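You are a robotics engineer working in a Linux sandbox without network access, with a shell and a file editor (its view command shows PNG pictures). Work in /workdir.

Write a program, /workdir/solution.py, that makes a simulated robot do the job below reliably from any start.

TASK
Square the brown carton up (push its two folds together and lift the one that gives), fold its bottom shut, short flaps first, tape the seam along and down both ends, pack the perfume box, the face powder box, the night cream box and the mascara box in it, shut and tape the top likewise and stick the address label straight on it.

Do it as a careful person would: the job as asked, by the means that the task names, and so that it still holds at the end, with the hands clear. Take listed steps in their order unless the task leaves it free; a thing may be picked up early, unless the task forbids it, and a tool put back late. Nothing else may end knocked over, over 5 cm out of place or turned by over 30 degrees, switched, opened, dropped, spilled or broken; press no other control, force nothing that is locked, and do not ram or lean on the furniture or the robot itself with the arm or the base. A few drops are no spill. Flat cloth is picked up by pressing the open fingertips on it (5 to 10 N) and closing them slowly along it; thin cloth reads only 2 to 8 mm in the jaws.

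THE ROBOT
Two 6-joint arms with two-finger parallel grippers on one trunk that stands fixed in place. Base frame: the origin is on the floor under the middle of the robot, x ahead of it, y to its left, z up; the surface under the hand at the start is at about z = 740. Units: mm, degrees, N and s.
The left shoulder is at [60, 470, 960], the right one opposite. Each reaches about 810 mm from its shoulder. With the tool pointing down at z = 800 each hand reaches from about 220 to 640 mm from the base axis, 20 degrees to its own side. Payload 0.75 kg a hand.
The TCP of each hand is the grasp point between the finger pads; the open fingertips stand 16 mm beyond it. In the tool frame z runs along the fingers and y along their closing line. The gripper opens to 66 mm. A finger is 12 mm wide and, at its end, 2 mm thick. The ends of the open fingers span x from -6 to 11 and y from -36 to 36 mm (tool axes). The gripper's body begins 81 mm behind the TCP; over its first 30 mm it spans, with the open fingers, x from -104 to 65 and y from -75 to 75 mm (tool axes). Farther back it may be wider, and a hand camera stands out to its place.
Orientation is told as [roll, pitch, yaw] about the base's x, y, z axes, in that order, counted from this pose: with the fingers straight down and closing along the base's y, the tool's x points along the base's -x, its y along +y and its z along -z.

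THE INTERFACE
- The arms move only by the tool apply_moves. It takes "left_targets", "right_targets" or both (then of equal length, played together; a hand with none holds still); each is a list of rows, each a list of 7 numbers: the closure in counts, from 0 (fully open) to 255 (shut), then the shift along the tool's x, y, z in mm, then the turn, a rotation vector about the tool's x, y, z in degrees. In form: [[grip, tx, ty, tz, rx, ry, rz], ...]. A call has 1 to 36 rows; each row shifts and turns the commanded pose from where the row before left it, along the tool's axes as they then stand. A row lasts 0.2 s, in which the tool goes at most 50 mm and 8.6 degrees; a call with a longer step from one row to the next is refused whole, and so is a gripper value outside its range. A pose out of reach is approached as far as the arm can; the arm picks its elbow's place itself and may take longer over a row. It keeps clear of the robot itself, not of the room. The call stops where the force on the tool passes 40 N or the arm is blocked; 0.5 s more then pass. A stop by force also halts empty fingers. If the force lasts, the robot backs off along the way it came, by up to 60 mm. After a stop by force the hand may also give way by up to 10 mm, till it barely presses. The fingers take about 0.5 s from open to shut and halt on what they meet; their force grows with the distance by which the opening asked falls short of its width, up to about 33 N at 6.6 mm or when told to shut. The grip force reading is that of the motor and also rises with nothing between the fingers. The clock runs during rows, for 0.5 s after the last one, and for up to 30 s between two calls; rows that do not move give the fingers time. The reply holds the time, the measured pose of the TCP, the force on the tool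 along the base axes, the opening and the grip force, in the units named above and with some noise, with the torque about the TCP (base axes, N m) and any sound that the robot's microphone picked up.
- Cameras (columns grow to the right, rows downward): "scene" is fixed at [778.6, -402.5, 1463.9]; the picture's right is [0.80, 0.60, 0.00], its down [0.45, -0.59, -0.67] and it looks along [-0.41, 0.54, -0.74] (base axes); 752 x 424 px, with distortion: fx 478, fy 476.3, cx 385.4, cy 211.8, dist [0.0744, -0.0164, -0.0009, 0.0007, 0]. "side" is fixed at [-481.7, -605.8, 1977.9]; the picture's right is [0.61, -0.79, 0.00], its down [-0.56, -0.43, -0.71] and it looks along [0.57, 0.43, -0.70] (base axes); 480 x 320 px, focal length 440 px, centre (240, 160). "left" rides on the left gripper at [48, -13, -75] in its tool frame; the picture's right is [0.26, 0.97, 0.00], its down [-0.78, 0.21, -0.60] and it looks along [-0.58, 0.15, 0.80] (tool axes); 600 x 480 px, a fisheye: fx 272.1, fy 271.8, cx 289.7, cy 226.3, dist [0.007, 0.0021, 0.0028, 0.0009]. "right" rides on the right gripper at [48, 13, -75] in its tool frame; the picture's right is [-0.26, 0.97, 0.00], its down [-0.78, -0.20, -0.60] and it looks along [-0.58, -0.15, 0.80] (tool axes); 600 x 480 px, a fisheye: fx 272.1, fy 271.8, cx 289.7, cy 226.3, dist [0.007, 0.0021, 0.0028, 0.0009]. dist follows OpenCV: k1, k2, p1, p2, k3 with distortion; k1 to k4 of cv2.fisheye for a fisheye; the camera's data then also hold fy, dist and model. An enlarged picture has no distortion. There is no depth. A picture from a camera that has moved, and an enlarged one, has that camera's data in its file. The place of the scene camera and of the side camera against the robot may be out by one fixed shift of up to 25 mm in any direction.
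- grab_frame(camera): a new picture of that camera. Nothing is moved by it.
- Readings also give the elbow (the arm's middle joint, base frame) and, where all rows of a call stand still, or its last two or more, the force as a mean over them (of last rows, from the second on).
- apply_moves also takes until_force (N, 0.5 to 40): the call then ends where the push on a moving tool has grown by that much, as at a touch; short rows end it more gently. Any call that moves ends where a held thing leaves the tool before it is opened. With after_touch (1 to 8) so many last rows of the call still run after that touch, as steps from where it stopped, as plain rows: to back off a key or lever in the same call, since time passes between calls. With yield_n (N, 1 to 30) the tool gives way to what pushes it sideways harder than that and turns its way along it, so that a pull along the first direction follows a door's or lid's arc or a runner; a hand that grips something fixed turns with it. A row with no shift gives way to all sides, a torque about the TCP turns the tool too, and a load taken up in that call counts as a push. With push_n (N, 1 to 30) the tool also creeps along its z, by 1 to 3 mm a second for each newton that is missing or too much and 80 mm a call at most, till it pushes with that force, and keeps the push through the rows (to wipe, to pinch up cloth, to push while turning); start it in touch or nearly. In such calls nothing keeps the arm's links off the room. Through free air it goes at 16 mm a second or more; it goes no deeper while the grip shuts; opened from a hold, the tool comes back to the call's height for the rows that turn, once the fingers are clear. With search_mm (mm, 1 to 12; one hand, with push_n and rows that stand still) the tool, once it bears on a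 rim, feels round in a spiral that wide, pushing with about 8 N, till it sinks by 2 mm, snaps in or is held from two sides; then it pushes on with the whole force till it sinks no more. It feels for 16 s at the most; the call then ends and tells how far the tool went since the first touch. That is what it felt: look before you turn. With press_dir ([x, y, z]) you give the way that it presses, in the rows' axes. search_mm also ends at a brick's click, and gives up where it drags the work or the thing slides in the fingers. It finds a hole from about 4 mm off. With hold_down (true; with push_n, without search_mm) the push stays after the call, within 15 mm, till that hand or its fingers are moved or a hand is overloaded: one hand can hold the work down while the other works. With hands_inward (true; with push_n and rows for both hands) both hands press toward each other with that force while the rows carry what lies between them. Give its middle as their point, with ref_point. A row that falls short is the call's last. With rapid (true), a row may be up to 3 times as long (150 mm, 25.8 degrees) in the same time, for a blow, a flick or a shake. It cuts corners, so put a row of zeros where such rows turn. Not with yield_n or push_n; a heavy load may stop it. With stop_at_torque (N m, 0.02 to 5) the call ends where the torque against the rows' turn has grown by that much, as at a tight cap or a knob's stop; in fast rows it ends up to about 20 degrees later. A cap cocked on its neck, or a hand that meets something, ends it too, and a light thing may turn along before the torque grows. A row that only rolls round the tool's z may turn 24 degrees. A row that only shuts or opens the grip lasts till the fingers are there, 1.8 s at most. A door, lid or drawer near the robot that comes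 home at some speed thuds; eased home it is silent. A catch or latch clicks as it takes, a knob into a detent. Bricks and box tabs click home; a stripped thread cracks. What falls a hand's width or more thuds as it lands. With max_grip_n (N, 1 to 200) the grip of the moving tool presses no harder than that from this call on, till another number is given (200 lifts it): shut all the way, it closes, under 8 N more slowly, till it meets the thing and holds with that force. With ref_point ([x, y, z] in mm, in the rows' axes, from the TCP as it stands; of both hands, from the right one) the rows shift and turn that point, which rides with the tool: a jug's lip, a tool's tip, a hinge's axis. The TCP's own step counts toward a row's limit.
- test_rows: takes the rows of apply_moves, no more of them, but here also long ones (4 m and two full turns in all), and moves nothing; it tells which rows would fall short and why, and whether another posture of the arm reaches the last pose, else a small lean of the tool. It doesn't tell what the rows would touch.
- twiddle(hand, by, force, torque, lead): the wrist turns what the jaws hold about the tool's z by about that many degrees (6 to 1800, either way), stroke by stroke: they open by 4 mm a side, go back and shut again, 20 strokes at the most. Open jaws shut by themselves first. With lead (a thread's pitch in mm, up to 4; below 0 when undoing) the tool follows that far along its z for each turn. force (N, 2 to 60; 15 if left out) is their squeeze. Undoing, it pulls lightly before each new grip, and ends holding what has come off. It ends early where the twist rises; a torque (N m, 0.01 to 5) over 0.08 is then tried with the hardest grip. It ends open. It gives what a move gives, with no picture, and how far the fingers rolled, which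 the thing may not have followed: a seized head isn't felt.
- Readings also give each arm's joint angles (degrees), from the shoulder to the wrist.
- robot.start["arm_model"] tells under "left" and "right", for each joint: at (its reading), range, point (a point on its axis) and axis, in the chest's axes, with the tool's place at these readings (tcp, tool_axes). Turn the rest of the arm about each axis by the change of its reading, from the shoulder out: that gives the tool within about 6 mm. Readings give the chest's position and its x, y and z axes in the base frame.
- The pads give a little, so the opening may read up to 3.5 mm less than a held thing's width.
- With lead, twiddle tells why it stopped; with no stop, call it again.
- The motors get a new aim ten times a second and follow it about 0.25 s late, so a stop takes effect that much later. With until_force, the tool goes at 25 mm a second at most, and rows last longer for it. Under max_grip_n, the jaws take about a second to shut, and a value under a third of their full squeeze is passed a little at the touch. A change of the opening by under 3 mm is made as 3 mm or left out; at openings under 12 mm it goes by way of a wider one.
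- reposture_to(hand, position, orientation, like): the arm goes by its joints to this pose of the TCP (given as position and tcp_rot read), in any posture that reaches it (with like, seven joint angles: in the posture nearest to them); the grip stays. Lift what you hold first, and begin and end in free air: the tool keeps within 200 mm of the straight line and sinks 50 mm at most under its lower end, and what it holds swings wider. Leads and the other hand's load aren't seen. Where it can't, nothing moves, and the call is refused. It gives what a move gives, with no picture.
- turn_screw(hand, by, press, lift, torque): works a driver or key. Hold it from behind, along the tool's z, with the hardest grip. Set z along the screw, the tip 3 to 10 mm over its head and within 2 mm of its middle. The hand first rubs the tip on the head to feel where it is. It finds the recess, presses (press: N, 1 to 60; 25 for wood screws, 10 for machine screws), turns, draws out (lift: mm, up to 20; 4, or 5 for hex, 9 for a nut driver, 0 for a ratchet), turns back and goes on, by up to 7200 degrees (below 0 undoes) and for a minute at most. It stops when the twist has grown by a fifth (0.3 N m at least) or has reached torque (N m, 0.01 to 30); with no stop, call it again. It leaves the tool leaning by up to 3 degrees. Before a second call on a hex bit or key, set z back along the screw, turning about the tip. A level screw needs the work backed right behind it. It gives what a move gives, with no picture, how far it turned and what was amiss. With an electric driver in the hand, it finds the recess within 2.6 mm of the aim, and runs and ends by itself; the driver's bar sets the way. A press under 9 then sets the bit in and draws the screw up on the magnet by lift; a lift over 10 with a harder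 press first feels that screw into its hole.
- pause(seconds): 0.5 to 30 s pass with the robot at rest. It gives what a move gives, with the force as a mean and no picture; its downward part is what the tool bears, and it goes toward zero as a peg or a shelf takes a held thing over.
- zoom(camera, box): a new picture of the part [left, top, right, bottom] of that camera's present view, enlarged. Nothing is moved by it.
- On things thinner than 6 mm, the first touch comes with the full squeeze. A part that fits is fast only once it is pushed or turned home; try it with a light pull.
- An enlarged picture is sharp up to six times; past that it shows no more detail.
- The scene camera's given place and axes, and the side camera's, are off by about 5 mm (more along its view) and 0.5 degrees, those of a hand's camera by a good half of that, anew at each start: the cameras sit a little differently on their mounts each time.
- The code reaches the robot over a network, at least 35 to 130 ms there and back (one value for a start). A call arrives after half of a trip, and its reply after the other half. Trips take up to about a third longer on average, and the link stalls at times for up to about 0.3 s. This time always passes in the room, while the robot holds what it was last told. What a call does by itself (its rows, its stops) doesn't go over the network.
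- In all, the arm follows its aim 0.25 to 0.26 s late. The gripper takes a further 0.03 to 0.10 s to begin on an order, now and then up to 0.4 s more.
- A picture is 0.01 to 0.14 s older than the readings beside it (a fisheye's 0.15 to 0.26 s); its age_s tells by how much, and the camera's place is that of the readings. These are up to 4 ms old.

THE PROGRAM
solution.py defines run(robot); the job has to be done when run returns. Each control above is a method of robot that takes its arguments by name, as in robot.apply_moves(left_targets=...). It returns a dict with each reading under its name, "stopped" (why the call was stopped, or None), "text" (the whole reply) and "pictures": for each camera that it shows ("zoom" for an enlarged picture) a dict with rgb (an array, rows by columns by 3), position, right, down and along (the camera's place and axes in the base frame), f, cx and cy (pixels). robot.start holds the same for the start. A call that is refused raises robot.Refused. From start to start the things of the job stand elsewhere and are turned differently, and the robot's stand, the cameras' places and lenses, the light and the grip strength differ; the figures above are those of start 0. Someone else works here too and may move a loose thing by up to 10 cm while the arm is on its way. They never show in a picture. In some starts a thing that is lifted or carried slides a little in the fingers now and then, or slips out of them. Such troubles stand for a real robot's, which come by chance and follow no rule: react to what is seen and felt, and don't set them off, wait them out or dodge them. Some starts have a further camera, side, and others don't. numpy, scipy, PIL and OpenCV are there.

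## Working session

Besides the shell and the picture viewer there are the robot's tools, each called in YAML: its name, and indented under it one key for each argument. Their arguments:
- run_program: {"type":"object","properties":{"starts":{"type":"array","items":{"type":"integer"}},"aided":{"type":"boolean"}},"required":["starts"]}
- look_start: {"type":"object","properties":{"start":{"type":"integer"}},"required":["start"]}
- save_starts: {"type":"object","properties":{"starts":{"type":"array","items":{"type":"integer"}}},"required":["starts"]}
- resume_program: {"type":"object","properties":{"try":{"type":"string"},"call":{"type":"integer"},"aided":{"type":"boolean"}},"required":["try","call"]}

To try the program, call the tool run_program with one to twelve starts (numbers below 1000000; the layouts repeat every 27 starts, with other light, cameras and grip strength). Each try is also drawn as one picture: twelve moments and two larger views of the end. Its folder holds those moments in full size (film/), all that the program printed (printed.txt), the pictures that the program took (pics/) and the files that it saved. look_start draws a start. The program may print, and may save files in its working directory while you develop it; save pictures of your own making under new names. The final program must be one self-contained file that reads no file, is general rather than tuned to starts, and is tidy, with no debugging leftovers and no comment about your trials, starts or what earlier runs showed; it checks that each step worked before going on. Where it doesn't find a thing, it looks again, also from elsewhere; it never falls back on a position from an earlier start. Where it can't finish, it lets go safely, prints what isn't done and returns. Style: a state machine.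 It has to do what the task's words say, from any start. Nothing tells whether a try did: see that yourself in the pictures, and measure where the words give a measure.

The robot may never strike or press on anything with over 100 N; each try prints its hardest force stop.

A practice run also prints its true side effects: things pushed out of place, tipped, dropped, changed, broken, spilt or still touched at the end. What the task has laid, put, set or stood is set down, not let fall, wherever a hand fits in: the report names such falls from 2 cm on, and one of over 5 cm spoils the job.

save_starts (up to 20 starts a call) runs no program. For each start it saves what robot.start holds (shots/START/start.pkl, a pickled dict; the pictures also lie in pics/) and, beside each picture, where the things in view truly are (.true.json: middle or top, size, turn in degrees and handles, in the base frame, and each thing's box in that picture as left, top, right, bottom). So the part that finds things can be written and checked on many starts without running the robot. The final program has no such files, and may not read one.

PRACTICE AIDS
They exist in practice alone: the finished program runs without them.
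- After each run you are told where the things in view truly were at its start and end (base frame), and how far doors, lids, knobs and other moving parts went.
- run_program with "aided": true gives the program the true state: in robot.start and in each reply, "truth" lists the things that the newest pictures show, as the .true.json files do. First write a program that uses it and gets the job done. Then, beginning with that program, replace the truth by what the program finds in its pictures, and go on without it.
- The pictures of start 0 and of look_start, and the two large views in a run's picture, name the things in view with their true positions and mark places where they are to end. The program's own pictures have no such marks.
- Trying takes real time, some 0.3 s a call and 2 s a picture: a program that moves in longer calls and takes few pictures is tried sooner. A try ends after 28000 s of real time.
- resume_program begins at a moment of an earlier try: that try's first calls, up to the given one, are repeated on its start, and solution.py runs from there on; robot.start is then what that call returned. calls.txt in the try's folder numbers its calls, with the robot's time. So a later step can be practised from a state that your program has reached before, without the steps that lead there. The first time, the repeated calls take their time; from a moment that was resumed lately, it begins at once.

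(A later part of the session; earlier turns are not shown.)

```bash
cd /workdir/dev; sed -n 1,100p p_6job.py; sed -n 610,857p p_6job.py
```

```text
# ---------------------------------------------------------------- the job

TRIES = 5      # of one state
BACK_TO = {"find_things": "survey", "clear": "search_box", "square": "check_square", "square_on": "check_square",
           "overbend": "check_square", "stand_up": "check_square", "hold_short_flaps": "fold_short_flaps",
           "trap_short_flaps": "fold_short_flaps", "fold_long_flaps": "press_left_flap", "shut_lid": "press_left_flap",
           "aim_gun": "put_gun_back", "start_tape": "put_gun_back", "run_tape": "put_gun_back", "check_tape": "press_left_flap",
           "pack": "search_box", "lay_label": "take_label", "pin_label": "take_label", "check_label": "take_label"}
"""Where the job is taken up again after a state has failed, if not at that state."""


class Job:
    """The state machine: each state does one step, checks it and names the next state."""

    def __init__(self, robot):
        self.rig = Rig(robot)
        self.left, self.right = self.rig.arms
        self.room = Room(self.rig)
        self.scout = Scout(self.rig, self.room)
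        self.state = self.again = "survey"
        self.troubles, self.strokes = Counter(), 0
        self.holding, self.taken = dict.fromkeys(self.rig.arms), {}
        self.boxes, self.sought, self.piles = {}, None, Counter()
        self.to_do = ["square the carton up", "shut and tape its bottom", *["pack the " + name for name in PACKING],
                      "shut and tape its top", "stick the label straight on it"]

    def advance(self):
        state = self.state
        self.room.leeway = 4 + 4 * self.troubles[state]
        try:
            self.state = getattr(self, state)()
        except (Trouble, self.rig.robot.Refused) as why:
            print("%s: %s" % (state, why))
            self.troubles[state] += 1
            if state != "back_off":
                self.again = BACK_TO.get(state, state) if self.troubles[state] < TRIES else "give_up"
            self.state = "back_off" if self.troubles["back_off"] + self.troubles["give_up"] < 2 * TRIES else "done"

    def tick(self, step):
        self.to_do = [other for other in self.to_do if other != step]
        self.troubles.clear()

    def back_off(self):
        """After a step that failed, put a box or the carton back and get the hands off the work, unless they are needed."""
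        for arm in self.rig.arms:
            name, held = self.holding[arm], arm.grip == SHUT and arm.width > 0.8
            if name == "gun" and held:
                self.rig.move(arm, arm.pose.shifted(max(TABLE + 330 - arm.pose.p[2], 0) * EZ), step=15)
            elif name in self.taken and held:
                self.put_back(arm)
            elif name not in ("lid", "right flap", "label"):
                if name in self.boxes:
                    self.note_box(self.boxes[name].at(place_of(arm.pose)))
                elif name:
                    self.room.blocks[name] = self.taken[name][1]
                self.holding[arm], self.room.carried[arm], arm.load = None, np.zeros((0, 4)), NO_LOAD
                if arm.pose.p[2] < TABLE + 260:
                    if arm.grip > 200:
                        self.rig.set_grip({arm: opening(arm.width + 14)})
                    ways = [way for way in (arm.pose.back(35), arm.pose.back(35).shifted(40 * EZ)) if arm.slack(way) > 3]
                    self.rig.move(arm, arm.goal, *ways, step=15)
        return self.again

    def put_back(self, arm):
        """Set what the hand holds down where it was taken."""
        name = self.holding[arm]
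        hand, thing = self.taken[name]
        self.room.enter(arm, [from_above(hand, 50)], None, tuple(self.room.blocks)[1:])
        self.rig.move(arm, hand, step=6)
        self.let_go(arm, arm.width + 14, hand.back(45))
        self.room.blocks[name] = thing

    def give_up(self):
        """Put the gun back, let go of the lid and get both hands clear."""
        self.put_gun_back()
        self.holding[self.right] = None
        self.back_off()
        return "finish"

    def finish(self):
        self.scout.park(*self.rig.arms)
        return "done"

    def take_up(self, arm, name, hand, height):
        """Lift the thing that the hand has gripped at this pose."""
        thing = self.room.blocks.pop(name)
        self.holding[arm], self.taken[name] = name, (hand, thing)
        self.room.carried[arm] = placed(hand.inv(), thinned(balls_of(getattr(thing, "blocks", [thing])), 18))
        self.rig.move(arm, hand.shifted(height * EZ), step=15)

    def let_go(self, arm, width, *ways, step=15):
        self.rig.set_grip({arm: opening(width)})
        self.holding[arm], self.room.carried[arm] = None, np.zeros((0, 4))
        self.rig.move(arm, *ways, step=step)

    # ---- finding out where things are

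    def survey(self):
        keys = stepped([(self.reach_left_flap(), 0), (90, 2), (90, 7)], 6)
        self.press({self.left: [(on_left_flap(angle), -newtons * EZ) for angle, newtons in keys]})
        return "shut_lid"

    def shut_lid(self):
        """Push the right flap down and hold both long flaps with the right hand."""
        rig, left, right = self.rig, self.left, self.right

        def path(along):
            return [straddling(22, along).back(30), *[straddling(angle, along) for angle in (22, 45, 70, 90)], self.beside_seam]

        along = self.enter_any(right, path, (50, 35, 20), OPEN)
        self.move(right, straddling(22, along), step=12)
        keys = stepped([(22, 0), (45, 1), (70, 6), (90, 14), (90, 14)], 5)
        self.press({right: [(straddling(angle, along), -newtons * EZ) for angle, newtons in keys]})
        self.flaps[RIGHT] = max(self.flaps[RIGHT], HALF_OPEN)
        self.check_arrived("the flaps do not go down", right)
        rig.move(left, left.goal.back(20), left.goal.back(70), step=15)
        report(self, "held")  # DEV
        self.see_carton([left], ((30, 110), (55, 170, 30), (45, 60, -30)), ALL_FLAPS)
        self.holding[right] = "lid"
        return "take_gun"

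    @property
    def beside_seam(self):
        """Where the right hand can hold the carton while the gun runs over it."""
        return next((pose for pose in map(beside_seam, (10, -10, -30)) if self.right.slack(self.carton @ pose) > 12), beside_seam(-50))

    # ---- taping

    def note_gun(self, pose):
        self.gun, self.room.blocks["gun"] = pose, Group(gun_blocks(pose))

    def take_gun(self):
        """Grip the tape gun as it lies, roll it upright and see how it sits in the fingers."""
        rig, left = self.rig, self.left
        for _ in range(3):
            hands = [gun @ GUN_GRIP for gun in gun_rising(self.gun, self.plan.slide(self.gun)) + [gun_aloft(self.gun)]]
            self.room.enter(left, [from_above(hands[0], 110) + hands[1:]], opening(58), ("gun", "table", "clutter"))
            place, share, _ = fit_gun([self.scout.shot(left)], place_of(self.gun))
            print("   gun", place - place_of(self.gun), round(share, 2))  # DEV
            if share > 0.5:
                break
            self.search_gun()
        else:
            raise Trouble("the tape gun does not stay in sight")
        self.note_gun(lying(place, GUN_Z))
        hands = [gun @ GUN_GRIP for gun in gun_rising(self.gun, self.plan.slide(self.gun)) + [gun_aloft(self.gun)]]
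        rig.settle({left: hands[0].shifted(52 * EZ)})
        rig.move(left, hands[0], step=10)
        for force in (12, 200):
            rig.set_grip({left: SHUT}, force)
        self.check_gun()
        self.take_up(left, "gun", hands[0], 0)
        rig.play({left: hands[1:16]})
        left.load = GUN_LOAD
        rig.move(left, *hands[16:], step=18, turn=5)
        self.slip = np.zeros(6)
        self.see_gun()
        return "aim_gun"

    def look_for_gun(self, *middle):
        """Pictures round this point in the frame of the gun as it last lay, and the area to search in them."""
        sights = self.scout.look_round([self.left], self.gun @ vec(middle), ((10, 150), (30, 100), (25, -150)), 330)
        return sights, (self.gun.p[:2] - 170, vec(470, 370))

    def search_gun(self):
        place, share = find_gun(*self.look_for_gun(90, 0, 0))
        if share < 0.3:
            raise Trouble("the tape gun is not to be seen")
        self.gun_home = lying(place, GUN_Z)
        self.note_gun(self.gun_home)

    def has_gun(self):
        return 17 < self.left.width < 34

    def check_gun(self):
        if not self.has_gun():
            raise Trouble("the tape gun is not in the hand")

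    @property
    def gun_grip(self):
        """The hand's pose on the gun; making up for all of its cocking would pry the fingers open."""
        return slipped(np.r_[self.slip[:5], np.clip(self.slip[5], -4, 4)])

    def gun_hand(self, gun):
        """The hand's pose for this pose of the gun on the carton; where the arm cannot manage that, the gun goes a little askew."""
        left = self.left
        hands = [self.carton @ gun @ Pose().turned(angle * EY, ROLLER) @ self.gun_grip for angle in sorted(range(-24, 25, 2), key=abs)]
        return next((hand for hand in hands if np.hypot(*left.wrist(hand)[:2]) < GUN_REACH and left.ik(hand, left.q_goal)[1] < 1), hands[0])

    def see_gun(self):
        """Measure how the gun sits in the fingers; returns how far that can be trusted, from 0 to 1."""
        self.check_gun()
        sight, hand, slip = self.scout.shot(self.left), self.left.pose, self.slip
        best, trust = 0.5, 0.0
        for turn, shift in product((0, -8, 8, -16, 16), (0, 4, -4)):
            x, share, _ = fit([sight], lambda x: gun_reds(hand @ slipped(x).inv()), slip * (1, 0, 1, 0, 1, 1) + (0, 0, shift, 0, turn, 0),
                              (3, 0.7, 3, 1.2, 6, 4), "reddish", (10, 6, 3, 2), 4.0, "not reddish")
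            worth = share - 0.01 * abs(x[4] - slip[4])
            if worth > best:
                best, trust, self.slip = worth, np.interp(share, (0.7, 0.85), (0.25, 1)), x
            if share > 0.82:
                break
        self.share = best  # DEV
        return trust

    def roll(self, *keys, step=5.0, axes=EY):
        """Take the gun's roller through these keys, steering it along these axes; returns where it has got to."""
        left = self.left
        for *place, along, up in keys:
            gun, slip = gun_at(*place, self.swing).shifted(self.steering), self.slip
            self.rig.move(left, self.gun_hand(gun), step=step, turn=3,
                          push=(self.carton.R @ (along * cross(gun.R[:, 2], EZ) + up * EZ), self.gun_grip.inv() @ ROLLER))
            trust = self.see_gun()
            self.slip = slip + trust * (self.slip - slip)
            reached, meant = (self.carton.inv() @ hand @ slipped(self.slip).inv() @ ROLLER for hand in (left.pose, left.goal))
            self.steering += 0.6 * axes * (np.clip(meant - reached, -13, 13) - self.steering)
            if up < -3:      # it bears on the lid, and so shows how much higher that is than was thought
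                self.steering[2] += 0.7 * (np.clip(reached[2] - TOP, -8, 5) - self.steering[2])
            gunrep(self, vec(*place, along, up).round())  # DEV
        return reached

    def aim_gun(self):
        """Bring the roller before the near end; a gun that has slid far in the fingers is better taken anew."""
        rig, left = self.rig, self.left
        paths = {swing: [self.gun_hand(gun_at(*key, swing)) for key in TAPING] for swing in (2, 5, 8, 11)}
        self.swing = next((swing for swing, path in paths.items() if left.courses(path)), max(paths))
        self.room.enter(left, [paths[self.swing]], None, ("carton", "table", "clutter"))
        if not (self.see_gun() and abs(self.slip[4]) < 13 and self.slip[2] < 5.8) and self.troubles["aim_gun"] < 2:
            raise Trouble("the tape gun has slid in the fingers")
        print("   aimed", self.slip, self.swing)  # DEV
        rig.move(left, self.gun_hand(gun_at(*TAPING[1], self.swing)), step=12)
        rig.settle({left: left.goal}, 1.5)
        return "start_tape"

    def start_tape(self):
        """Lay the tape up the near end and onto the lid; it rips off the roll as it is laid, and snaps where a strip ends."""
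        rig, self.steering = self.rig, np.zeros(3)
        rig.move(self.right, self.right.goal, push=(-14 * EZ, TIP))
        self.roll(*AGAINST_THE_END)
        rig.heard.clear()
        self.roll(UP_THE_END[0])
        del rig.heard["snap"]      # of the scrap laid as the roller came against the wall
        self.roll(*UP_THE_END[1:])
        caught = rig.heard["rip"]
        self.roll(*ONTO_THE_LID)
        if not caught or rig.heard["snap"] and self.troubles["start_tape"] < 2:
            raise Trouble("the tape has not caught")
        return "run_tape"

    def run_tape(self):
        """With the right hand beside the seam, lay the tape along it and down the far end, and cut it."""
        rig, left, right = self.rig, self.left, self.right
        self.holding[right], beside = "right flap", self.beside_seam
        rig.move(right, right.goal.shifted(15 * EZ), step=5)
        self.move(right, (self.carton.inv() @ right.goal).shifted(-70 * EY), beside.shifted(15 * EZ), beside.shifted(10 * EZ), step=15)
        self.press({right: [(beside.shifted(up * EZ), -newtons * EZ) for up, newtons in stepped([(10, 0), (0, 0), (0, 18)], 3)]})
        self.roll(*ALONG_THE_SEAM[:-1], step=7, axes=EX + EY)
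        higher = self.steering[2]
        self.roll(ALONG_THE_SEAM[-1], step=7)
        self.steering[[0, 2]] = 0, higher
        self.roll(OVER_THE_EDGE[0], step=4)
        for _ in range(3):
            if self.roll(*OVER_THE_EDGE[1:], step=4)[2] < TOP + higher - 15 and self.roll(down_the_end(13), step=3)[0] > ENDS - 16:
                break
            self.steering += (7, 0, -3)      # the roller is still on the lid
        for depth in range(19, 70, 7):
            if self.roll(down_the_end(depth), step=3)[2] < LID + higher - LEG + 5:
                break
        self.steering[2] += max(LEG - 6 - depth, 0)
        self.roll(*CUTTING)
        rig.move(left, self.gun_hand(gun_at(ENDS + 40, LID + 60, 60)), step=15)
        print("   heard", rig.heard)  # DEV
        return "put_gun_back"

    def put_gun_back(self):
        """Roll the gun down onto its side where it was found."""
        if self.holding[self.left] != "gun":
            return "tidy_gun"
        rig, left, gun = self.rig, self.left, self.gun_home
        self.see_gun()
        guns = [gun_aloft(gun)] + gun_rising(gun, self.plan.slide(gun))[::-1]
        paths = [[off_the_table(pose @ self.gun_grip.toward(GUN_GRIP, share)) for pose in guns] for share in (0, 0.5, 1)]
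        hands = paths[self.room.enter(left, paths, None, ("table", "clutter"))]
        rig.move(left, hands[1].shifted(10 * EZ), *hands[2:8], step=18, turn=5)
        left.load = NO_LOAD
        rig.play({left: hands[8:]})
        self.let_go(left, 50, hands[-1].shifted(80 * EZ))
        self.note_gun(gun)
        return self.after_gun if fit_gun([self.scout.shot(left)], place_of(gun), (20, 10, 6, 3))[1] > 0.4 else "tidy_gun"

    @property
    def after_gun(self):
        return "take_gun" if self.holding[self.right] == "lid" else "check_tape"

    def tidy_gun(self):
        """Look for a gun that has slipped out of the hand, and lay it on its side in its place."""
        rig, left, home = self.rig, self.left, place_of(self.gun_home)
        self.troubles["stray gun"] += 1
        if self.troubles["stray gun"] > 3:
            return self.after_gun
        sights, area = self.look_for_gun(10, -50, 60)
        (place, share), pitch = find_gun(sights, area), 0.0
        if share < 0.45:
            place, share, pitch = find_standing_gun(sights, area)
        print("   tidy", place, share, pitch, home)  # DEV
        if share < 0.45:
            return "tidy_gun"
        off, steps = vec(*(place - home)[:2], wrap(place[2] - home[2])), np.linspace(1, 0, 30)
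        if pitch:
            self.room.blocks["gun"] = Group(gun_blocks(lying(place, GUN_Z) @ gun_standing(1, pitch)))
            grips = [[laying(pitch, way, t) for t in steps] for way in LAYING]
        else:
            self.note_gun(lying(place, GUN_Z))
            if np.all(np.abs(off) < (25, 25, 10)):
                return self.after_gun
            grips = [[GUN_GRIP.back(6) for _ in steps]]
        paths = [[lying(home + t * off, GUN_Z) @ grip for t, grip in zip(steps, way)] for way in grips]
        hands = paths[self.room.enter(left, [head_on(path[0], 55) + path[4::5] for path in paths], opening(58), ("gun",))]
        rig.settle({left: hands[0].back(45)})
        rig.move(left, hands[0], step=8)
        rig.set_grip({left: SHUT})
        rig.play({left: hands})
        self.let_go(left, min(left.width + 20, 66), hands[-1].back(80))
        self.note_gun(self.gun_home)
        return "tidy_gun"

    def check_tape(self):
        """Let go of the carton and see whether the tape runs all the way; if not, the seam is taped again."""
        if self.holding[self.right]:
            above = self.right.goal.shifted(20 * EZ)
            self.let_go(self.right, 66, above, above.back(60), step=12)
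        sights = self.see_carton(self.rig.arms, down=ALL_FLAPS)
        with suppress(Trouble):
            sights += self.scout.look_round([self.left], self.carton @ vec(LENGTH / 2, 0, 20), ((50, 50, 150),), 200)
        near_end, seam, far_end = np.split(tape_shown(sights, self.carton, LEG - 10), (4, -4))
        if seam.any():
            self.flaps[:] = 90
        if near_end.all() and seam.all() and far_end.all():
            self.tick("shut and tape its " + ("top" if self.turned else "bottom"))
        elif self.troubles["check_tape"] < 2 or not seam.any():
            raise Trouble("the tape does not run all the way")
        return "take_label" if self.turned else "tip_over"

    # ---- turning the carton over and packing it

    def tip_over(self):
```

```bash
cd /workdir/dev; cat core.py
```

```text
import re
from collections import Counter
from contextlib import suppress
from functools import partial
from itertools import product

import cv2
import numpy as np
from scipy.ndimage import binary_opening, distance_transform_edt, map_coordinates
from scipy.optimize import least_squares
from scipy.spatial.distance import cdist
from scipy.spatial.transform import Rotation

TABLE = 740.0
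EX, EY, EZ = np.eye(3)
TOOL_DOWN = np.diag([-1.0, 1.0, -1.0])
STRETCHED = 12.0    # rows stall where the wrist is bent less than this
NO_LOAD = 0.0, np.zeros(3)      # a load's mass and its middle in the tool's frame


class Trouble(Exception):
    """A step did not work."""


class Stopped(Trouble):
    """An arm was stopped on its way."""


# ---------------------------------------------------------------- geometry

def vec(*a):
    return np.array(a if len(a) > 1 else a[0], float)


def unit(v):
    v = vec(v)
    return v / np.linalg.norm(v)


def cross(a, b):
    return np.array([a[1] * b[2] - a[2] * b[1], a[2] * b[0] - a[0] * b[2], a[0] * b[1] - a[1] * b[0]])


def rot(v):
    """Rotation matrix of a rotation vector in degrees."""
    return cv2.Rodrigues(np.radians(vec(v)))[0]


def rotvec(R):
    return Rotation.from_matrix(R).as_rotvec(degrees=True)


def tool_axes(z, x=None, y=None):
    """Tool orientation from the fingers' direction and a rough x or y axis."""
    z = unit(z)
    if x is None:
        x = cross(vec(y), z)
    x = unit(vec(x) - z * (vec(x) @ z))
    return np.stack([x, cross(z, x), z], 1)


def sind(a):
    return np.sin(np.radians(a))


def cosd(a):
    return np.cos(np.radians(a))


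def wrap(a, period=360.0):
    return (a + period / 2) % period - period / 2


class Pose:
    """A place and an orientation."""

    def __init__(self, p=(0, 0, 0), R=None):
        self.p = vec(p)
        self.R = np.eye(3) if R is None else R

    def __matmul__(self, o):
        if isinstance(o, Pose):
            return Pose(self.p + self.R @ o.p, self.R @ o.R)
        return vec(o) @ self.R.T + self.p

    def inv(self):
        return Pose(-self.R.T @ self.p, self.R.T)

    def shifted(self, d):
        return Pose(self.p + vec(d), self.R)

    def back(self, d):
        return Pose(self.p - d * self.R[:, 2], self.R)

    def turned(self, v, about):
        Q = rot(v)
        return Pose(vec(about) + Q @ (self.p - vec(about)), Q @ self.R)

    def toward(self, o, t):
        return Pose(self.p + t * (o.p - self.p), rot(t * rotvec(o.R @ self.R.T)) @ self.R)

    def gap(self, o):
        return np.linalg.norm(o.p - self.p), np.linalg.norm(rotvec(o.R @ self.R.T))


# ---------------------------------------------------------------- arms

class Arm:
    """One arm: kinematics, its joints' give and friction, and where it was last told to be."""

    JOINTS = [0, 1, 3, 4, 5, 6]
    GIVE = vec(0.68, 0.22, 0.2, 0.9, 0.45, 4.8)          # degrees per N m

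    def __init__(self, name, start):
        m, chest = start["arm_model"][name], vec(start["chest position"])
        self.name, self.side = name, 1 if name == "left" else -1
        self.at = vec(m["at"])[self.JOINTS]
        self.limits = vec(m["range"])[self.JOINTS]
        self.points = vec(m["point"])[self.JOINTS] + chest
        self.axes = np.array([unit(m["axis"][i]) for i in self.JOINTS])
        u, _, vt = np.linalg.svd(vec(m["tool_axes"]).T)
        self.home = Pose(vec(m["tcp"]) + chest, u @ vt)
        self.lengths = np.linalg.norm(np.diff([*self.points[[1, 2, 4]], self.home.p], axis=0), axis=1)
        self.offset = np.zeros(6)    # true joint angles less those read
        self.skew = np.zeros(6)      # how the camera sits off its given place
        self.cast, self.table_tone = None, vec(-0.26, 0.03, 5.05)      # as its camera shows colours
        self.load = NO_LOAD
        self.grip = 0
        self.friction = vec(0.1, 0.65, 0.39, 0.14, 0.17, 0.17)      # degrees by which a moving joint trails
        self.lag = np.zeros(6)      # the way each joint last moved
        self.trim = np.zeros(6)
        self.read(start)
        self.guess_aim()
        self.q_goal = self.q + self.offset

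    def chain(self, q):
        R, t, points, axes = np.eye(3), np.zeros(3), np.empty((6, 3)), np.empty((6, 3))
        turn = self.axes * np.radians(q - self.at)[:, None]
        for i in range(6):
            points[i], axes[i] = R @ self.points[i] + t, R @ self.axes[i]
            R = R @ cv2.Rodrigues(turn[i])[0]
            t = points[i] - R @ self.points[i]
        return Pose(R @ self.home.p + t, R @ self.home.R), points, axes

    def fk(self, q):
        return self.chain(q)[0]

    def ik(self, goal, q, rounds=40):
        """Joint angles for a pose, from a first guess, and by how much they miss it."""
        q = vec(q)
        for _ in range(rounds):
            pose, points, axes = self.chain(q)
            e = np.concatenate([goal.p - pose.p, 200 * np.radians(rotvec(goal.R @ pose.R.T))])
            if e @ e < 0.002:
                break
            J = np.vstack([np.cross(axes, pose.p - points).T, 200 * axes.T])
            d = np.degrees(J.T @ np.linalg.solve(J @ J.T + 30 * np.eye(6), e))
            q = np.clip(q + d * min(1, 20 / np.abs(d).max()), *self.limits.T)
        return q, np.linalg.norm(e)

    def wrist(self, goal):
        """From the shoulder to the wrist, for this pose of the tool."""
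        return goal.back(self.lengths[2]).p - self.points[1]

    def slack(self, goal):
        """How much reach is left at this pose, before the elbow is straight or the shoulder on its stop."""
        (a, b, _), w = self.lengths, self.wrist(goal)
        lowest = 78.7 - (self.limits[1, 1] - 3)
        elbow = a * vec(cosd(lowest), sind(lowest))
        far = b - np.linalg.norm((np.hypot(*w[:2]), w[2]) - elbow) if w[2] < elbow[1] else np.inf
        return min(a + b - np.linalg.norm(w), far)

    def postures(self, goal):
        """The joint angles that reach a pose with the elbow up: one set for each way of the wrist."""
        (a, b, _), w = self.lengths, self.wrist(goal)
        d = np.linalg.norm(w)
        if not 80 < d < a + b - 1:
            return []
        rise = np.degrees(np.arcsin(w[2] / d))
        upper = rise + np.degrees(np.arccos((a * a + d * d - b * b) / (2 * a * d)))
        fore = rise - np.degrees(np.arccos((b * b + d * d - a * a) / (2 * b * d)))
        heading = np.degrees(np.arctan2(w[1], w[0]))
        M = (rot(heading * EZ) @ rot(-fore * EY)).T @ goal.R @ rot(-90 * EY)
        roll, pitch, twist = np.degrees([np.arctan2(M[1, 0], -M[2, 0]), np.arccos(np.clip(M[0, 0], -1, 1)),
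                                         np.arctan2(M[0, 1], M[0, 2])])
        out = []
        for sign, half in ((1, 0), (-1, 180)):
            q = vec(-self.side * heading, 78.7 - upper, 11.3 + upper - fore,
                    wrap(half - self.side * roll), sign * pitch, wrap(half - self.side * twist))
            if np.all(q > self.limits[:, 0]) and np.all(q < self.limits[:, 1]):
                out.append(q)
        return out

    def follow(self, poses, q):
        """The joint angles along a path, beginning near q; None if the arm cannot follow it."""
        out = []
        for pose in poses:
            q_new, miss = self.ik(pose, q, 12)
            if miss > 1 or (out and np.abs(q_new - q).max() > 25):
                return None
            q = q_new
            out.append(q)
        return np.array(out)

    def entries(self, poses):
        """The ways in which the arm can follow a path, the one with the least swing first."""
        ways = [self.follow(poses, q) for q in self.postures(poses[0]) if not self.laden or q[4] * self.q_goal[4] > 0]
        ways = [w for w in ways if w is not None and np.abs(w[:, 4]).min() > STRETCHED + 2
                and np.all(np.abs(vec(w, w - self.offset) - self.limits.mean(1)) < np.ptp(self.limits, axis=1) / 2 - 3)]
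        return sorted(ways, key=lambda w: np.abs(w[0] - self.q_goal).sum() + np.abs(np.diff(w, axis=0)).sum())

    def courses(self, ways, spare=8):
        """The same for straight legs through these poses, if they leave so much reach to spare."""
        return self.entries(dense(ways)) if all(self.slack(pose) > spare for pose in ways) else []

    @property
    def laden(self):
        """Whether the load is so heavy that the wrist has to keep its way of bending, and the hand its tilt."""
        return self.load[0] > 0

    def read(self, reply):
        n = self.name
        turn = Rotation.from_euler("xyz", reply[n + "_tcp_rot"], degrees=True).as_matrix()
        self.reading = Pose(reply[n + "_position"], turn @ TOOL_DOWN)
        self.q = self.ik(self.reading, vec(reply[n + "_joint angles"])[self.JOINTS], 3)[0]
        self.width = reply[n + "_width"]
        self.force = vec(reply.get(n + "_mean force", reply[n + "_contact_force"]))
        self.moment = vec(reply[n + "_moment"])

    @property
    def pose(self):
        """Where the tool truly is."""
        return self.fk(self.q + self.offset)

    def sag(self, q, push=None):
        """How far the joints give under the arm's weight, its load and a push of the tool."""
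        pose, P, axes = self.chain(q)
        weights = [(0.4 * P[1] + 0.6 * P[2], 0.48, 2), (0.4 * P[2] + 0.6 * P[3], 0.2, 3),
                   (0.4 * P[3] + 0.6 * P[4], 0.25, 4), (P[5], 0.07, 5), (pose.back(110).p, 0.42, 6),
                   (pose @ self.load[1], self.load[0], 6)]
        forces = [(at, -9.81 * kg * EZ, n) for at, kg, n in weights]
        if push is not None:
            forces.append((pose @ push[1], -vec(push[0]), 6))
        torque = np.zeros(6)
        for at, f, n in forces:
            torque[:n] += np.sum(axes[:n] * np.cross(at - P[:n], f), 1) / 1000
        return self.GIVE * torque

    def solve(self, track):
        """The joint angles for a track of poses or joint angles, from where the arm is."""
        q, out = self.q_goal, []
        for goal in track:
            q, miss = self.ik(goal, q) if isinstance(goal, Pose) else (goal, 0)
            if miss > 6:
                raise Trouble("the %s arm does not reach %s" % (self.name, goal.p.round()))
            out.append(q)
        return out

    def rows(self, angles, grips, pushes):
        """Rows that take the true arm through these joint angles; notes the new aim."""
        q, rows = self.q_goal, []
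        for q_new, grip, push in zip(angles, grips, pushes):
            self.lag = np.clip(self.lag + (q_new - q) / 0.12, -1, 1)
            q = q_new
            self.q_aim = q - self.offset - self.sag(q, push) + self.friction * self.lag + self.trim
            aim = self.fk(self.q_aim)
            step = self.aim.inv() @ aim
            shift, turn = step.p, rotvec(step.R)
            scale = min(1, 49.5 / max(np.linalg.norm(shift), 1e-6), 8.5 / max(np.linalg.norm(turn), 1e-6))
            self.aim = self.aim @ Pose(shift * scale, rot(turn * scale))
            self.grip = self.grip if grip is None else grip
            rows.append([int(self.grip)] + (np.r_[shift, turn] * scale).tolist())
        self.q_goal = q
        return rows

    def learn(self):
        """After a move through free air, put what is left of the miss down to trim and friction."""
        miss = self.q_goal - self.offset - self.q
        if np.abs(miss).max() < 2.5:
            print("   learn", self.name, (miss * 100).round(), self.lag, (self.trim * 100).round(), (self.friction * 100).round()) if LOUD else 0  # DEV
            moved = np.abs(self.lag) == 1
            self.trim = np.clip(self.trim + 0.5 * miss * moved, -1.5, 1.5)
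            self.friction = np.clip(self.friction + 0.25 * miss * moved * self.lag, 0, 1.5)
            self.lag = np.where(np.abs(miss) > 0.05, np.sign(miss), self.lag)

    def guess_aim(self):
        """Work out the aim from the force that the motors report."""
        pose, P, axes = self.chain(self.q)
        torque = np.sum(axes * (np.cross(pose.p - P, self.force) / 1000 + self.moment), 1)
        self.q_aim = self.q - self.sag(self.q) - self.GIVE * torque
        self.aim = self.fk(self.q_aim)
        self.q_goal, self.lag = self.q + self.offset, np.zeros(6)

    @property
    def goal(self):
        """Where the tool was last sent."""
        return self.fk(self.q_goal)


def sample(start, ways, step, turn=6.0):
    """Poses along straight legs through the ways, at most so far apart."""
    out = []
    for way in ways:
        mm, deg = start.gap(way)
        n = max(1, int(np.ceil(max(mm / step, deg / turn))))
        out += [start.toward(way, (i + 1) / n) for i in range(n)]
        start = way
    return out


def dense(ways, step=25.0):
    return [ways[0]] + sample(ways[0], ways[1:], step, 8.0)


class Rig:
    """Both arms, moved in true coordinates."""

    def __init__(self, robot):
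        self.robot = robot
        self.left, self.right = Arm("left", robot.start), Arm("right", robot.start)
        self.arms = (self.left, self.right)
        self.heard = Counter()

    def note(self, reply):
        for line in reply["text"].splitlines():
            if line.startswith("heard"):
                self.heard.update(re.findall("[a-z]+", line))
        for arm in self.arms:
            arm.read(reply)
        return reply

    def send(self, **arguments):
        stopped = self.note(self.robot.apply_moves(**arguments))["stopped"]
        if stopped:
            self.regain(stopped, *self.arms)

    def play(self, tracks, grips=None, pushes=None, free=False, **options):
        """Play lists of poses, one pose a row, on one or both arms."""
        n = max(len(t) for t in tracks.values())

        def padded(items):
            items = items if isinstance(items, list) else [items]
            return items + items[-1:] * (n - len(items))

        angles = {arm: arm.solve(padded(track)) for arm, track in tracks.items()}
        rows = {arm: arm.rows(qs, padded((grips or {}).get(arm)), padded((pushes or {}).get(arm)))
                for arm, qs in angles.items()}
        for i in range(0, n, 36):
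            targets = {arm.name + "_targets": r[i:i + 36] for arm, r in rows.items()}
            self.send(**targets, **options)
        if free:
            for arm in tracks:
                arm.learn()

    def regain(self, why, *arms):
        """After a stop, let fingers that have lost their hold shut, and find out what these arms now aim at."""
        self.note(self.robot.pause(seconds=2.5))
        for arm in arms:
            arm.guess_aim()
        raise Trouble(why) if "left the tool" in why else Stopped(why)

    def move(self, arm, *ways, step=30.0, turn=6.0, grip=None, push=None, **options):
        self.play({arm: sample(arm.goal, ways, step, turn)}, {arm: grip}, {arm: push}, **options)

    def move_all(self, ways, step=30.0, turn=6.0, **options):
        self.play({arm: sample(arm.goal, way, step, turn) for arm, way in ways.items()}, **options)

    def settle(self, goals, within=1.0):
        """Go to these poses in free air and take out what the joints' friction leaves."""
        for _ in range(4):
            self.move_all({arm: [goal] for arm, goal in goals.items()}, 15.0, free=True)
            if all(arm.pose.gap(goal)[0] < within for arm, goal in goals.items()):
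                break
        for arm in goals:
            self.confirm(arm, 12)

    def swing(self, arm, q, grip=None):
        """Go to these joint angles, all joints turning evenly."""
        line = np.linspace(arm.q_goal, q, 41)
        stretched = np.flatnonzero(np.abs(line[:, 4]) < STRETCHED)
        if len(stretched):
            first, last = line[np.clip(stretched[[0, -1]] + (-1, 1), 0, 40)]
            self.glide(arm, first, grip)
            for stop in np.linspace(first, last, int(np.abs(last - first).max() / 60) + 2)[1:]:
                self.reposture(arm, stop)
        self.glide(arm, q, grip)

    def glide(self, arm, q, grip):
        n = int(np.abs(q - arm.q_goal).sum() / 3) + 2
        track, last = [], arm.q_goal
        for t in np.linspace(0, 1, n)[1:]:
            here = arm.q_goal + t * (q - arm.q_goal)
            mm, deg = arm.fk(last).gap(arm.fk(here))
            if mm > 25 or deg > 4.5 or np.abs(here - last).max() > 5 or t == 1:
                track.append(here)
                last = here
        self.play({arm: track}, {arm: grip}, free=True)
        self.confirm(arm)

    def reposture(self, arm, q):
        """Take the wrist through its stretched position, where rows would stall."""
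        arm.rows([q], [None], [None])
        arm.aim = arm.fk(arm.q_aim)
        turn = Rotation.from_matrix(arm.aim.R @ TOOL_DOWN).as_euler("xyz", degrees=True)
        try:
            self.note(self.robot.reposture_to(hand=arm.name, position=arm.aim.p.tolist(), orientation=turn.tolist(),
                                              like=np.insert(arm.q_aim, 2, 0).tolist()))
        except self.robot.Refused as why:
            self.regain(str(why), arm)
        self.confirm(arm)

    def confirm(self, arm, within=20.0):
        mm, deg = arm.pose.gap(arm.goal)
        if mm > within or deg > 12 or np.abs(arm.q + arm.offset - arm.q_goal).max() > 20:
            self.regain("the %s arm is not where it was sent" % arm.name, arm)

    def set_grip(self, grips, force=200):
        """Open or shut the fingers, pressing no harder than the force."""
        for arm, grip in grips.items():
            arm.grip = grip
        rows = {arm.name + "_targets": [[int(grip), 0, 0, 0, 0, 0, 0]] for arm, grip in grips.items()}
        self.send(**rows, max_grip_n=force)


def opening(width):
    """The grip value for an opening in mm."""
    return round(255 * (1 - min(width, 66) / 66))
```

```bash
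cd /workdir/dev; grep -n "GUN\|ROLLER\|TAPING\|AGAINST\|UP_THE\|ONTO_\|ALONG_\|OVER_THE\|CUTTING\|down_the_end\|def gun_at" p_5ways.py | head -50; sed -n '/^# .*tap/,/^# .*label/p' p_5ways.py | head -120; grep -n "def gunrep" -A22 harness.py
```

```text
231:GUN_GRIP = Pose((47, 0, -11), TOOL_DOWN)      # in the gun's frame
232:ROLLER, ROLLER_RADIUS, ROLL_RIM = vec(234.2, -32.8, 0), 12.5, vec(120, 80.5, -26)
233:GUN_LOAD = 0.33, GUN_GRIP.inv() @ vec(132, 12, 0)
234:ENDS = LENGTH / 2 + CARD + ROLLER_RADIUS      # the roller's middle as it runs on an end wall
235:TOP = LID + ROLLER_RADIUS      # and on the shut flaps
236:GUN_RESTS = -21.6, 48.0      # standing on its roll, it leans on the end of its handle or on its nose
237:GUN_REACH = 550.0      # with the wrist farther out, the shoulder does not lift the gun
242:    return GUN_GRIP @ Pose().turned(x[3:], (4, 0, -11)).shifted(x[:3])
245:def gun_at(s, z, tilt, swing=2.0):
250:    return Pose((s, 0, z), rot(np.interp(s, (-ENDS - 14, -ENDS, -55), (-swing - 3, -swing, 0)) * EZ) @ axes) @ Pose(-ROLLER)
277:    hand = lying(place_of(gun)) @ gun_at(0, 0, 50) @ GUN_GRIP
278:    return Pose((*np.minimum((gun @ GUN_GRIP.p)[:2], (400, 350)), TABLE + 370), hand.R) @ GUN_GRIP.inv()
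282:AGAINST_THE_END = [(-ENDS, LID - LEG, 80, newtons, 0) for newtons in (4, 7, 7)]
283:UP_THE_END = [(-ENDS, LID - 39, 80, 7, 2), (-ENDS, LID - 26, 80, 7, 2.5), (-ENDS, LID - 11, 80, 7, 3)]
284:ONTO_THE_LID = [(-ENDS, LID + 2, 80, 2, 3), (-ENDS + 2, LID + 20, 80, 0, 3), (-98, LID + 18, 80, 1, 1), (-94, TOP, 80, 2, -4),
286:ALONG_THE_SEAM = [(s, TOP, tilt, 2, -6.5) for s, tilt in ((-60, 78), (-35, 74), (-10, 67), (15, 58), (40, 49), (60, 41), (78, 32), (95, 24))]
287:OVER_THE_EDGE = [(99, TOP, 22, 2, 0), (ENDS + 4, TOP, 20, 1, 0), (ENDS + 3, LID - 11, 20, 0, -1.5)]
288:CUTTING = [(ENDS, LID - LEG, 20, -2, 0), (ENDS + 2, LID - LEG + 3, 45, -2, 0), (ENDS + 8, LID - LEG + 6, 62, -2, 0),
291:TAPING = [(-ENDS - 14, LID + 40, 80), (-ENDS - 14, LID - LEG, 80)] + [
292:    key[:3] for key in AGAINST_THE_END + UP_THE_END + ONTO_THE_LID + ALONG_THE_SEAM + OVER_THE_EDGE + CUTTING]
295:def down_the_end(depth):
182:def gunrep(job,key,zoom=0):
183-    T=dict(getattr(DEV,'last',{})); L=job.left; G=job.carton.inv()@L.pose@slipped(job.slip).inv(); t=trueroller(job,T)
184-    F=vec(key[3],0,key[4])-job.carton.R.T@(L.pose@job.gun_grip.inv()@ROLLER-L.goal@job.gun_grip.inv()@ROLLER)/(5.5 if key[2]>50 else 3.2,3,2.5 if key[2]>50 else 4.5)
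185-    print('  G',I(key),'seen',I([*(G@ROLLER),np.degrees(np.arctan2(-G.R[2,0],-G.R[0,0]))]),'true',t is not None and I(t),'F %.1f %.1f'%(F[0],F[2]),'w',L.width,'slip',I(job.slip[[0,2,4,5]]),round(job.share*100),*heard())
186-    if zoom: szoom(job.carton@G@ROLLER,zoom)
187-def labelrep(job,tag,half=22):
188-    R=job.right; P=R.pose@vec(4,0,25) if tag not in('out','L off','end') else job.carton@LABEL_PLACE.p
189-    T={}
190-    for c in ('scene','side'):
191-        try: T.update(szoom(P,half if c=='scene' else half*.7,c))
192-        except Exception: pass
193-    t=T.get('address label'); print('  L',tag,'w',R.width,t and ('in tool',R.pose.inv()@vec(t['centre']),'on carton',job.carton.inv()@vec(t['centre']),'yaw %.1f'%wrap(t['yaw']-place_of(job.carton)[2]),'tilt',t['tilt'],t['size'],t.get('foot_top_z')),'dev',(R.pose.p-R.goal.p).round(),R.force,*heard())
194-
195-def packrep(job,box):
196-    s=job.scout.shot(job.left); t=getattr(DEV,'last',{}).get(box.name); b,share=box.fitted([s])
197-    top=box.foot@level(-box.size[:2]*.4,box.size[:2]*.8,3.,box.size[2])
198-    print('  P',box.name,'colour %.2f'%s.shows(box.colour,top).mean(),'fit',b.place-box.place,round(share,2),t and ('true',box.pose.inv()@vec(t['centre']),t['tilt']),*heard())
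```

```bash
cd /workdir; ls runs | tail -20; grep -v "^---" runs/148_start234/printed.txt | sed -n '/== aim_gun/,$p' | cut -c1-230 | head -150
```

```text
143_start221
144_start222
144_start223
144_start224
144_start225
144_start226
144_start227
144_start228
144_start229
145_start224
146_start224
147_start197
148_start230
148_start231
148_start232
148_start233
148_start234
148_start235
148_start253
148_start254
== aim_gun (call 444, 842 s)
   enter left 0 [ 53. -11. 123. 117.  30.  67.] [ 14.  35.  74.  94.  62. 100.] 61
   aimed [ 0.1 -0.1  3.  -0.1 -6.7 -0. ] 2
== start_tape (call 453, 856 s)
  G (-116 5 80 4 0) seen (-113 1 2 80) true (-107 1 3 79) F 2.5 1.1 w 20.3 slip (0 4 -8 1) 93
  G (-116 5 80 7 0) seen (-112 -3 6 80) true (-110 -3 8 78) F 4.5 -0.5 w 20.8 slip (0 5 -8 4) 90
  G (-116 5 80 7 0) seen (-114 -1 6 79) true (-108 -2 6 79) F 4.5 -0.3 w 21.6 slip (0 5 -9 7) 87
  G (-116 11 80 7 2) seen (-115 -2 14 79) true (-110 -2 13 78) F 4.2 1.0 w 21.8 slip (0 5 -9 8) 89
  G (-116 24 80 7 2) seen (-116 -1 27 79) true (-109 -1 27 79) F 4.2 0.7 w 21.8 slip (0 6 -9 8) 87
  G (-116 39 80 7 3) seen (-116 2 45 78) true (-109 2 44 78) F 4.0 0.8 w 22.1 slip (0 6 -9 9) 89
  G (-116 52 80 2 3) seen (-108 -8 59 82) true (-99 -5 57 83) F 1.3 0.2 w 19.8 slip (0 7 -11 2) 83
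  G (-114 70 80 0 3) seen (-102 -21 76 83) true (-97 -24 71 83) F -0.2 0.8 w 19.5 slip (-1 7 -17 -1) 83
  G (-98 68 80 1 1) seen (-87 -8 71 82) true (-83 -13 66 81) F -0.4 -0.2 w 19.5 slip (-1 7 -20 -2) 84
  G (-94 62 80 2 -4) seen (-82 0 64 82) true (-79 -4 60 81) F 0.0 -4.7 w 19.5 slip (-1 8 -21 -2) 90 rip
  G (-82 62 80 2 -6) seen (-75 0 64 81) true (-75 -5 61 80) F 0.9 -6.2 w 19.5 slip (-1 8 -21 -3) 88 rip
start_tape: the tape has not caught
  T  [397. 100. 856.] hd 15.9 up -1.00 bb=90 bw=91 fb=90 lb=90 lt=0 lw=89 rb=90 rw=89
== back_off (call 489, 885 s)
== put_gun_back (call 491, 887 s)
   enter left 0 [ -8.  12.  94.  66. 112. 110.] [ -8.  33. 109.  14.  19. -24.] 16
== take_gun (call 504, 910 s)
   enter left 0 [ -6.  28.  87.  -0.  65. -13.] [-12.   9. 109.  81. 107. 101.] 36
   gun [ 7.1 -7.1  3. ] 0.98
== aim_gun (call 520, 936 s)
   enter left 0 [ 53. -11. 124. 125.  32.  59.] [14. 35. 76. 99. 61. 97.] 59
   aimed [ 0.  -0.   2.9 -0.1 -3.9 -0.3] 2
== start_tape (call 528, 949 s)
  G (-116 5 80 4 0) seen (-113 0 2 80) true (-108 2 4 80) F 2.6 1.3 w 20.3 slip (0 3 -5 1) 89 snap
  G (-116 5 80 7 0) seen (-112 -2 4 80) true (-108 -1 5 79) F 4.5 0.7 w 20.8 slip (0 4 -5 4) 84
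  G (-116 5 80 7 0) seen (-114 -1 3 79) true (-109 -2 4 79) F 4.8 0.8 w 21.6 slip (0 4 -6 7) 87
  G (-116 11 80 7 2) seen (-115 -2 13 79) true (-109 -4 13 78) F 4.3 1.4 w 21.8 slip (0 5 -7 8) 87
  G (-116 24 80 7 2) seen (-116 0 27 78) true (-108 -3 27 78) F 4.1 0.8 w 22.1 slip (-1 5 -7 9) 89
  G (-116 39 80 7 3) seen (-117 0 42 78) true (-110 -1 42 78) F 4.1 1.7 w 22.1 slip (-1 5 -7 9) 88
  G (-116 52 80 2 3) seen (-106 -9 58 83) true (-100 -7 57 82) F 1.1 0.5 w 19.8 slip (-1 6 -9 2) 82
  G (-114 70 80 0 3) seen (-103 -22 75 83) true (-98 -23 71 82) F -0.3 1.3 w 19.5 slip (-1 6 -15 -1) 82
  G (-98 68 80 1 1) seen (-90 2 68 82) true (-87 -1 65 81) F -0.0 1.0 w 19.5 slip (-1 7 -15 -2) 90
  G (-94 62 80 2 -4) seen (-84 -1 63 82) true (-82 -4 60 81) F 0.3 -4.3 w 19.5 slip (-1 6 -15 -2) 89 rip
  G (-82 62 80 2 -6) seen (-77 1 63 81) true (-76 -3 60 79) F 1.3 -6.1 w 19.5 slip (-1 7 -15 -2) 89
start_tape: the tape has not caught
  T  [397. 100. 856.] hd 15.8 up -1.00 bb=90 bw=91 fb=90 lb=90 lt=0 lw=89 rb=90 rw=89
== back_off (call 564, 978 s)
== put_gun_back (call 566, 980 s)
   enter left 0 [ -9.  11.  98.  70. 110. 108.] [ -8.  34. 104.   7.  27. -18.] 20
== take_gun (call 581, 1011 s)
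   enter left 0 [ -6.  28.  87.  -0.  65. -13.] [-12.   9. 109.  81. 107. 101.] 36
   gun [  6.1 -10.7   0.5] 0.97
== aim_gun (call 597, 1037 s)
   enter left 0 [ 53. -11. 123. 117.  30.  67.] [ 14.  35.  74.  94.  62. 100.] 61
   aimed [ 0.2  0.   2.2 -0.  -7.2 -0. ] 2
== start_tape (call 608, 1054 s)
  G (-116 5 80 4 0) seen (-118 -17 4 79) true (-110 -21 0 79) F 2.7 0.8 w 19.8 slip (0 5 -14 2) 79 snap
  G (-116 5 80 7 0) seen (-115 -5 4 78) true (-109 -7 -1 78) F 3.7 0.6 w 21.3 slip (0 6 -17 7) 83
  G (-116 5 80 7 0) seen (-116 -1 4 78) true (-109 -3 -1 78) F 4.0 0.3 w 21.8 slip (0 6 -17 9) 86
  G (-116 11 80 7 2) seen (-116 0 12 78) true (-109 -3 6 78) F 3.9 1.8 w 21.8 slip (0 6 -17 9) 86
  G (-116 24 80 7 2) seen (-116 1 26 78) true (-108 -4 21 78) F 3.8 1.1 w 22.1 slip (0 6 -17 9) 83
  G (-116 39 80 7 3) seen (-117 -1 42 78) true (-108 -2 36 78) F 3.8 1.8 w 22.1 slip (0 6 -17 9) 83 rip
  G (-116 52 80 2 3) seen (-115 -6 61 80) true (-102 -8 54 81) F 1.3 -0.5 w 19.8 slip (-1 7 -18 4) 89
  G (-114 70 80 0 3) seen (-108 -18 74 82) true (-99 -25 64 83) F 0.3 1.5 w 19.5 slip (-1 9 -23 1) 73
  G (-98 68 80 1 1) seen (-90 -9 70 82) true (-83 -17 61 82) F 0.5 0.3 w 19.5 slip (-1 9 -26 0) 79
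  G (-94 62 80 2 -4) seen (-90 -18 70 81) true (-84 -16 61 80) F 1.1 -7.0 w 19.5 slip (-1 13 -31 0) 82
  G (-82 62 80 2 -6) seen (-80 1 69 81) true (-71 1 60 81) F 1.4 -7.1 w 19.5 slip (-1 13 -31 0) 83 rip
== run_tape (call 643, 1085 s)
  G (-60 62 78 2 -6) seen (-57 0 69 79) true (-51 2 60 78) F 1.4 -6.6 w 19.2 slip (-1 14 -31 0) 86 rip
  G (-35 62 74 2 -6) seen (-34 3 68 75) true (-37 3 61 72) F 1.7 -6.0 w 19.5 slip (-1 13 -30 0) 54 rip
  G (-10 62 67 2 -6) seen (-10 1 66 67) true (-14 6 60 64) F 1.6 -5.3 w 19.5 slip (-1 13 -30 0) 50 rip
  G (15 62 58 2 -6) seen (16 4 65 58) true (12 5 60 56) F 1.2 -5.1 w 19.5 slip (-1 12 -29 0) 54 rip, rip
  G (40 62 49 2 -6) seen (39 3 63 49) true (35 4 60 47) F 0.7 -5.3 w 19.5 slip (-1 11 -28 1) 54 rip
  G (60 62 41 2 -6) seen (59 4 62 41) true (53 6 61 39) F 0.8 -5.3 w 19.5 slip (-1 11 -27 1) 62 rip
  G (78 62 32 2 -6) seen (73 11 59 31) true (68 9 60 29) F 1.5 -4.6 w 20.0 slip (-1 9 -24 2) 73 rip
  G (95 62 24 2 -6) seen (97 6 57 24) true (90 1 60 21) F -0.3 -4.6 w 20.5 slip (-1 8 -21 4) 75 rip
  G (99 62 22 2 0) seen (106 3 64 23) true (103 -4 58 23) F 0.5 -1.7 w 19.2 slip (-1 9 -20 2) 89
  G (120 62 20 1 0) seen (132 28 36 26) true (129 19 32 25) F -1.0 1.6 w 19.2 slip (-1 8 -11 -3) 81
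  G (120 39 20 0 -2) seen (128 5 23 23) true (122 -4 24 21) F -2.3 0.3 w 19.2 slip (0 8 -10 -4) 87
  G (116 37 20 -7 -2) seen (126 -12 10 27) true (122 -21 5 27) F -6.4 0.0 w 21.8 slip (0 9 -13 -9) 88
  G (116 31 20 -7 -2) seen (126 -8 -4 30) true (122 -15 -9 30) F -4.3 -0.3 w 23.4 slip (0 10 -15 -13) 81
  G (116 5 20 -2 0) seen (128 4 -8 30) true (123 -4 -11 29) F 0.1 0.6 w 23.4 slip (1 9 -14 -14) 88
  G (118 8 45 -2 0) seen (135 -3 6 52) true (130 -8 2 50) F 0.3 0.9 w 22.4 slip (1 9 -14 -12) 91
  G (124 11 62 -2 0) seen (133 -5 23 65) true (129 -9 16 63) F -0.8 0.3 w 20.8 slip (1 8 -15 -9) 86
  G (156 19 62 0 0) seen (163 2 34 65) true (158 -3 26 62) F 0.1 0.2 w 19.8 slip (1 8 -15 -6) 83
   heard Counter({'rip': 11, 'heard': 10})
== put_gun_back (call 699, 1156 s)
   enter left 0 [ -8.  11.  97.  70. 110. 111.] [ -8.  34. 105.   8.  26. -17.] 17
   [702 stop: stopped in row 4 (left hand): the force on the tool passed its limit a]
travel left stopped in row 4 (left hand): the force on the tool passed its limit at 40 N (the readings are from after the stop); the commanded pose is now the measured one [ 11.6  38.2  60.8  75.7  73.  124.5] [  8.8  27.1  66.9  
== check_tape (call 713, 1181 s)
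   carton [352.7 112.6  33.3  89.8  91.3  90.   90.8  90. ] 0.98 [0.4 0.3 0.2 0.4 1.2 3.  1.2 3. ]
  true-seen [ 5.8 -5.9  1.6] [-1.3  0.9 -0.5] fb=90 lb=90 lw=89
   tape 52 66 60 68 75 75 73 77 74 77 72 72 72 74 76 32 2 2 1 1
check_tape: the tape does not run all the way
  T  [361. 111. 858.] hd 32.8 up -1.00 fb=90 lb=90 lw=89 snap
== back_off (call 740, 1233 s)
== press_left_flap (call 741, 1234 s)
   carton [352.2 112.4  33.5  89.3  91.5  89.9  91.2  90. ] 0.97 [0.3 0.3 0.2 0.4 1.5 3.  1.4 3. ]
  true-seen [ 6.2 -6.   1.6] [-1.3  0.9 -0.7] fb=90 lb=90 lw=89
   enter left 0 [ 42.   1. 115.  38.  39. -64.] [ 42.   6. 119.  46.  32. -74.] 142
== shut_lid (call 762, 1268 s)
   enter right 0 [ 48.  40.  56.  40.  52. -59.] [ 42.  52.  53.  61.  70. -95.] 150
  R held moved [ 6. -5.  0.] [-0. -0. -1.] bb=90 fb=90 lb=90 lw=89 rb=90 l [1. 1. 0.] F[ 1. -4. -1.] w0.0 r [1. 0. 2.] F[ 4.  1. 20.] w65.8
   carton [353.  111.5  33.7  88.4  90.1  90.   90.2  90. ] 0.89 [0.5 0.7 0.7 0.6 3.  3.  2.4 3. ]
  true-seen [ 5.6 -3.8  0.1] [-0.2 -0.1 -0.9] bb=90 bt=0 bw=91 fb=90 lb=90 lt=0 lw=89 rb=90 rw=89
== take_gun (call 780, 1305 s)
   enter left 0 [ -6.  28.  87.  -0.  65. -13.] [-12.   9. 109.  81. 107. 101.] 36
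   gun [15.9 -4.7 -2.6] 0.4
   enter left 0 [-4. 31. 82. -0. 67. -7.] [-13.   7. 111.  82. 104. 101.] 30
   gun [-1.4  1.3 -0.2] 0.98
== aim_gun (call 810, 1352 s)
aim_gun: the left arm has no posture for its way
  T  [360. 112. 856.] hd 32.8 up -1.00 bb=90 bw=91 fb=90 lb=90 lt=0 lw=89 rb=90 rw=89
== back_off (call 812, 1355 s)
== put_gun_back (call 814, 1357 s)
   enter left 0 [-11.   8. 104.  75. 106. 108.] [-5. 38. 96.  2. 37. -6.] 26
== take_gun (call 824, 1375 s)
   enter left 0 [-4. 31. 82. -0. 67. -7.] [-13.   7. 111.  82. 104. 101.] 30
   gun [ 5.5 -3.2  4.2] 0.98
== aim_gun (call 840, 1401 s)
aim_gun: the left arm has no posture for its way
  T  [360. 112. 856.] hd 32.8 up -1.00 bb=90 bw=91 fb=90 lb=90 lt=0 lw=89 rb=90 rw=89
== back_off (call 842, 1404 s)
== put_gun_back (call 844, 1406 s)
   enter left 0 [-11.   8. 103.  73. 107. 109.] [-5. 37. 97.  2. 34. -6.] 24
== take_gun (call 854, 1424 s)
   enter left 0 [-4. 31. 82. -0. 67. -7.] [-13.   7. 111.  82. 104. 101.] 30
   gun [5.5 0.3 3. ] 0.98
== aim_gun (call 870, 1450 s)
aim_gun: the left arm has no posture for its way
  T  [360. 112. 856.] hd 32.7 up -1.00 bb=90 bw=91 fb=90 lb=90 lt=0 lw=89 rb=90 rw=89
== back_off (call 872, 1454 s)
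== put_gun_back (call 874, 1456 s)
   enter left 0 [-12.   8. 107.  77. 105. 104.] [-4. 39. 92.  1. 43. -8.] 29
== take_gun (call 884, 1474 s)
   enter left 0 [-4. 31. 82. -0. 67. -7.] [-13.   7. 111.  82. 104. 101.] 30
   gun [5.9 0.5 1.7] 0.98
== aim_gun (call 898, 1497 s)
aim_gun: the left arm has no posture for its way
  T  [360. 112. 856.] hd 32.7 up -1.00 bb=90 bw=91 fb=90 lb=90 lt=0 lw=89 rb=90 rw=89
== end at back_off (call 900, 1499 s) 7 to do
```

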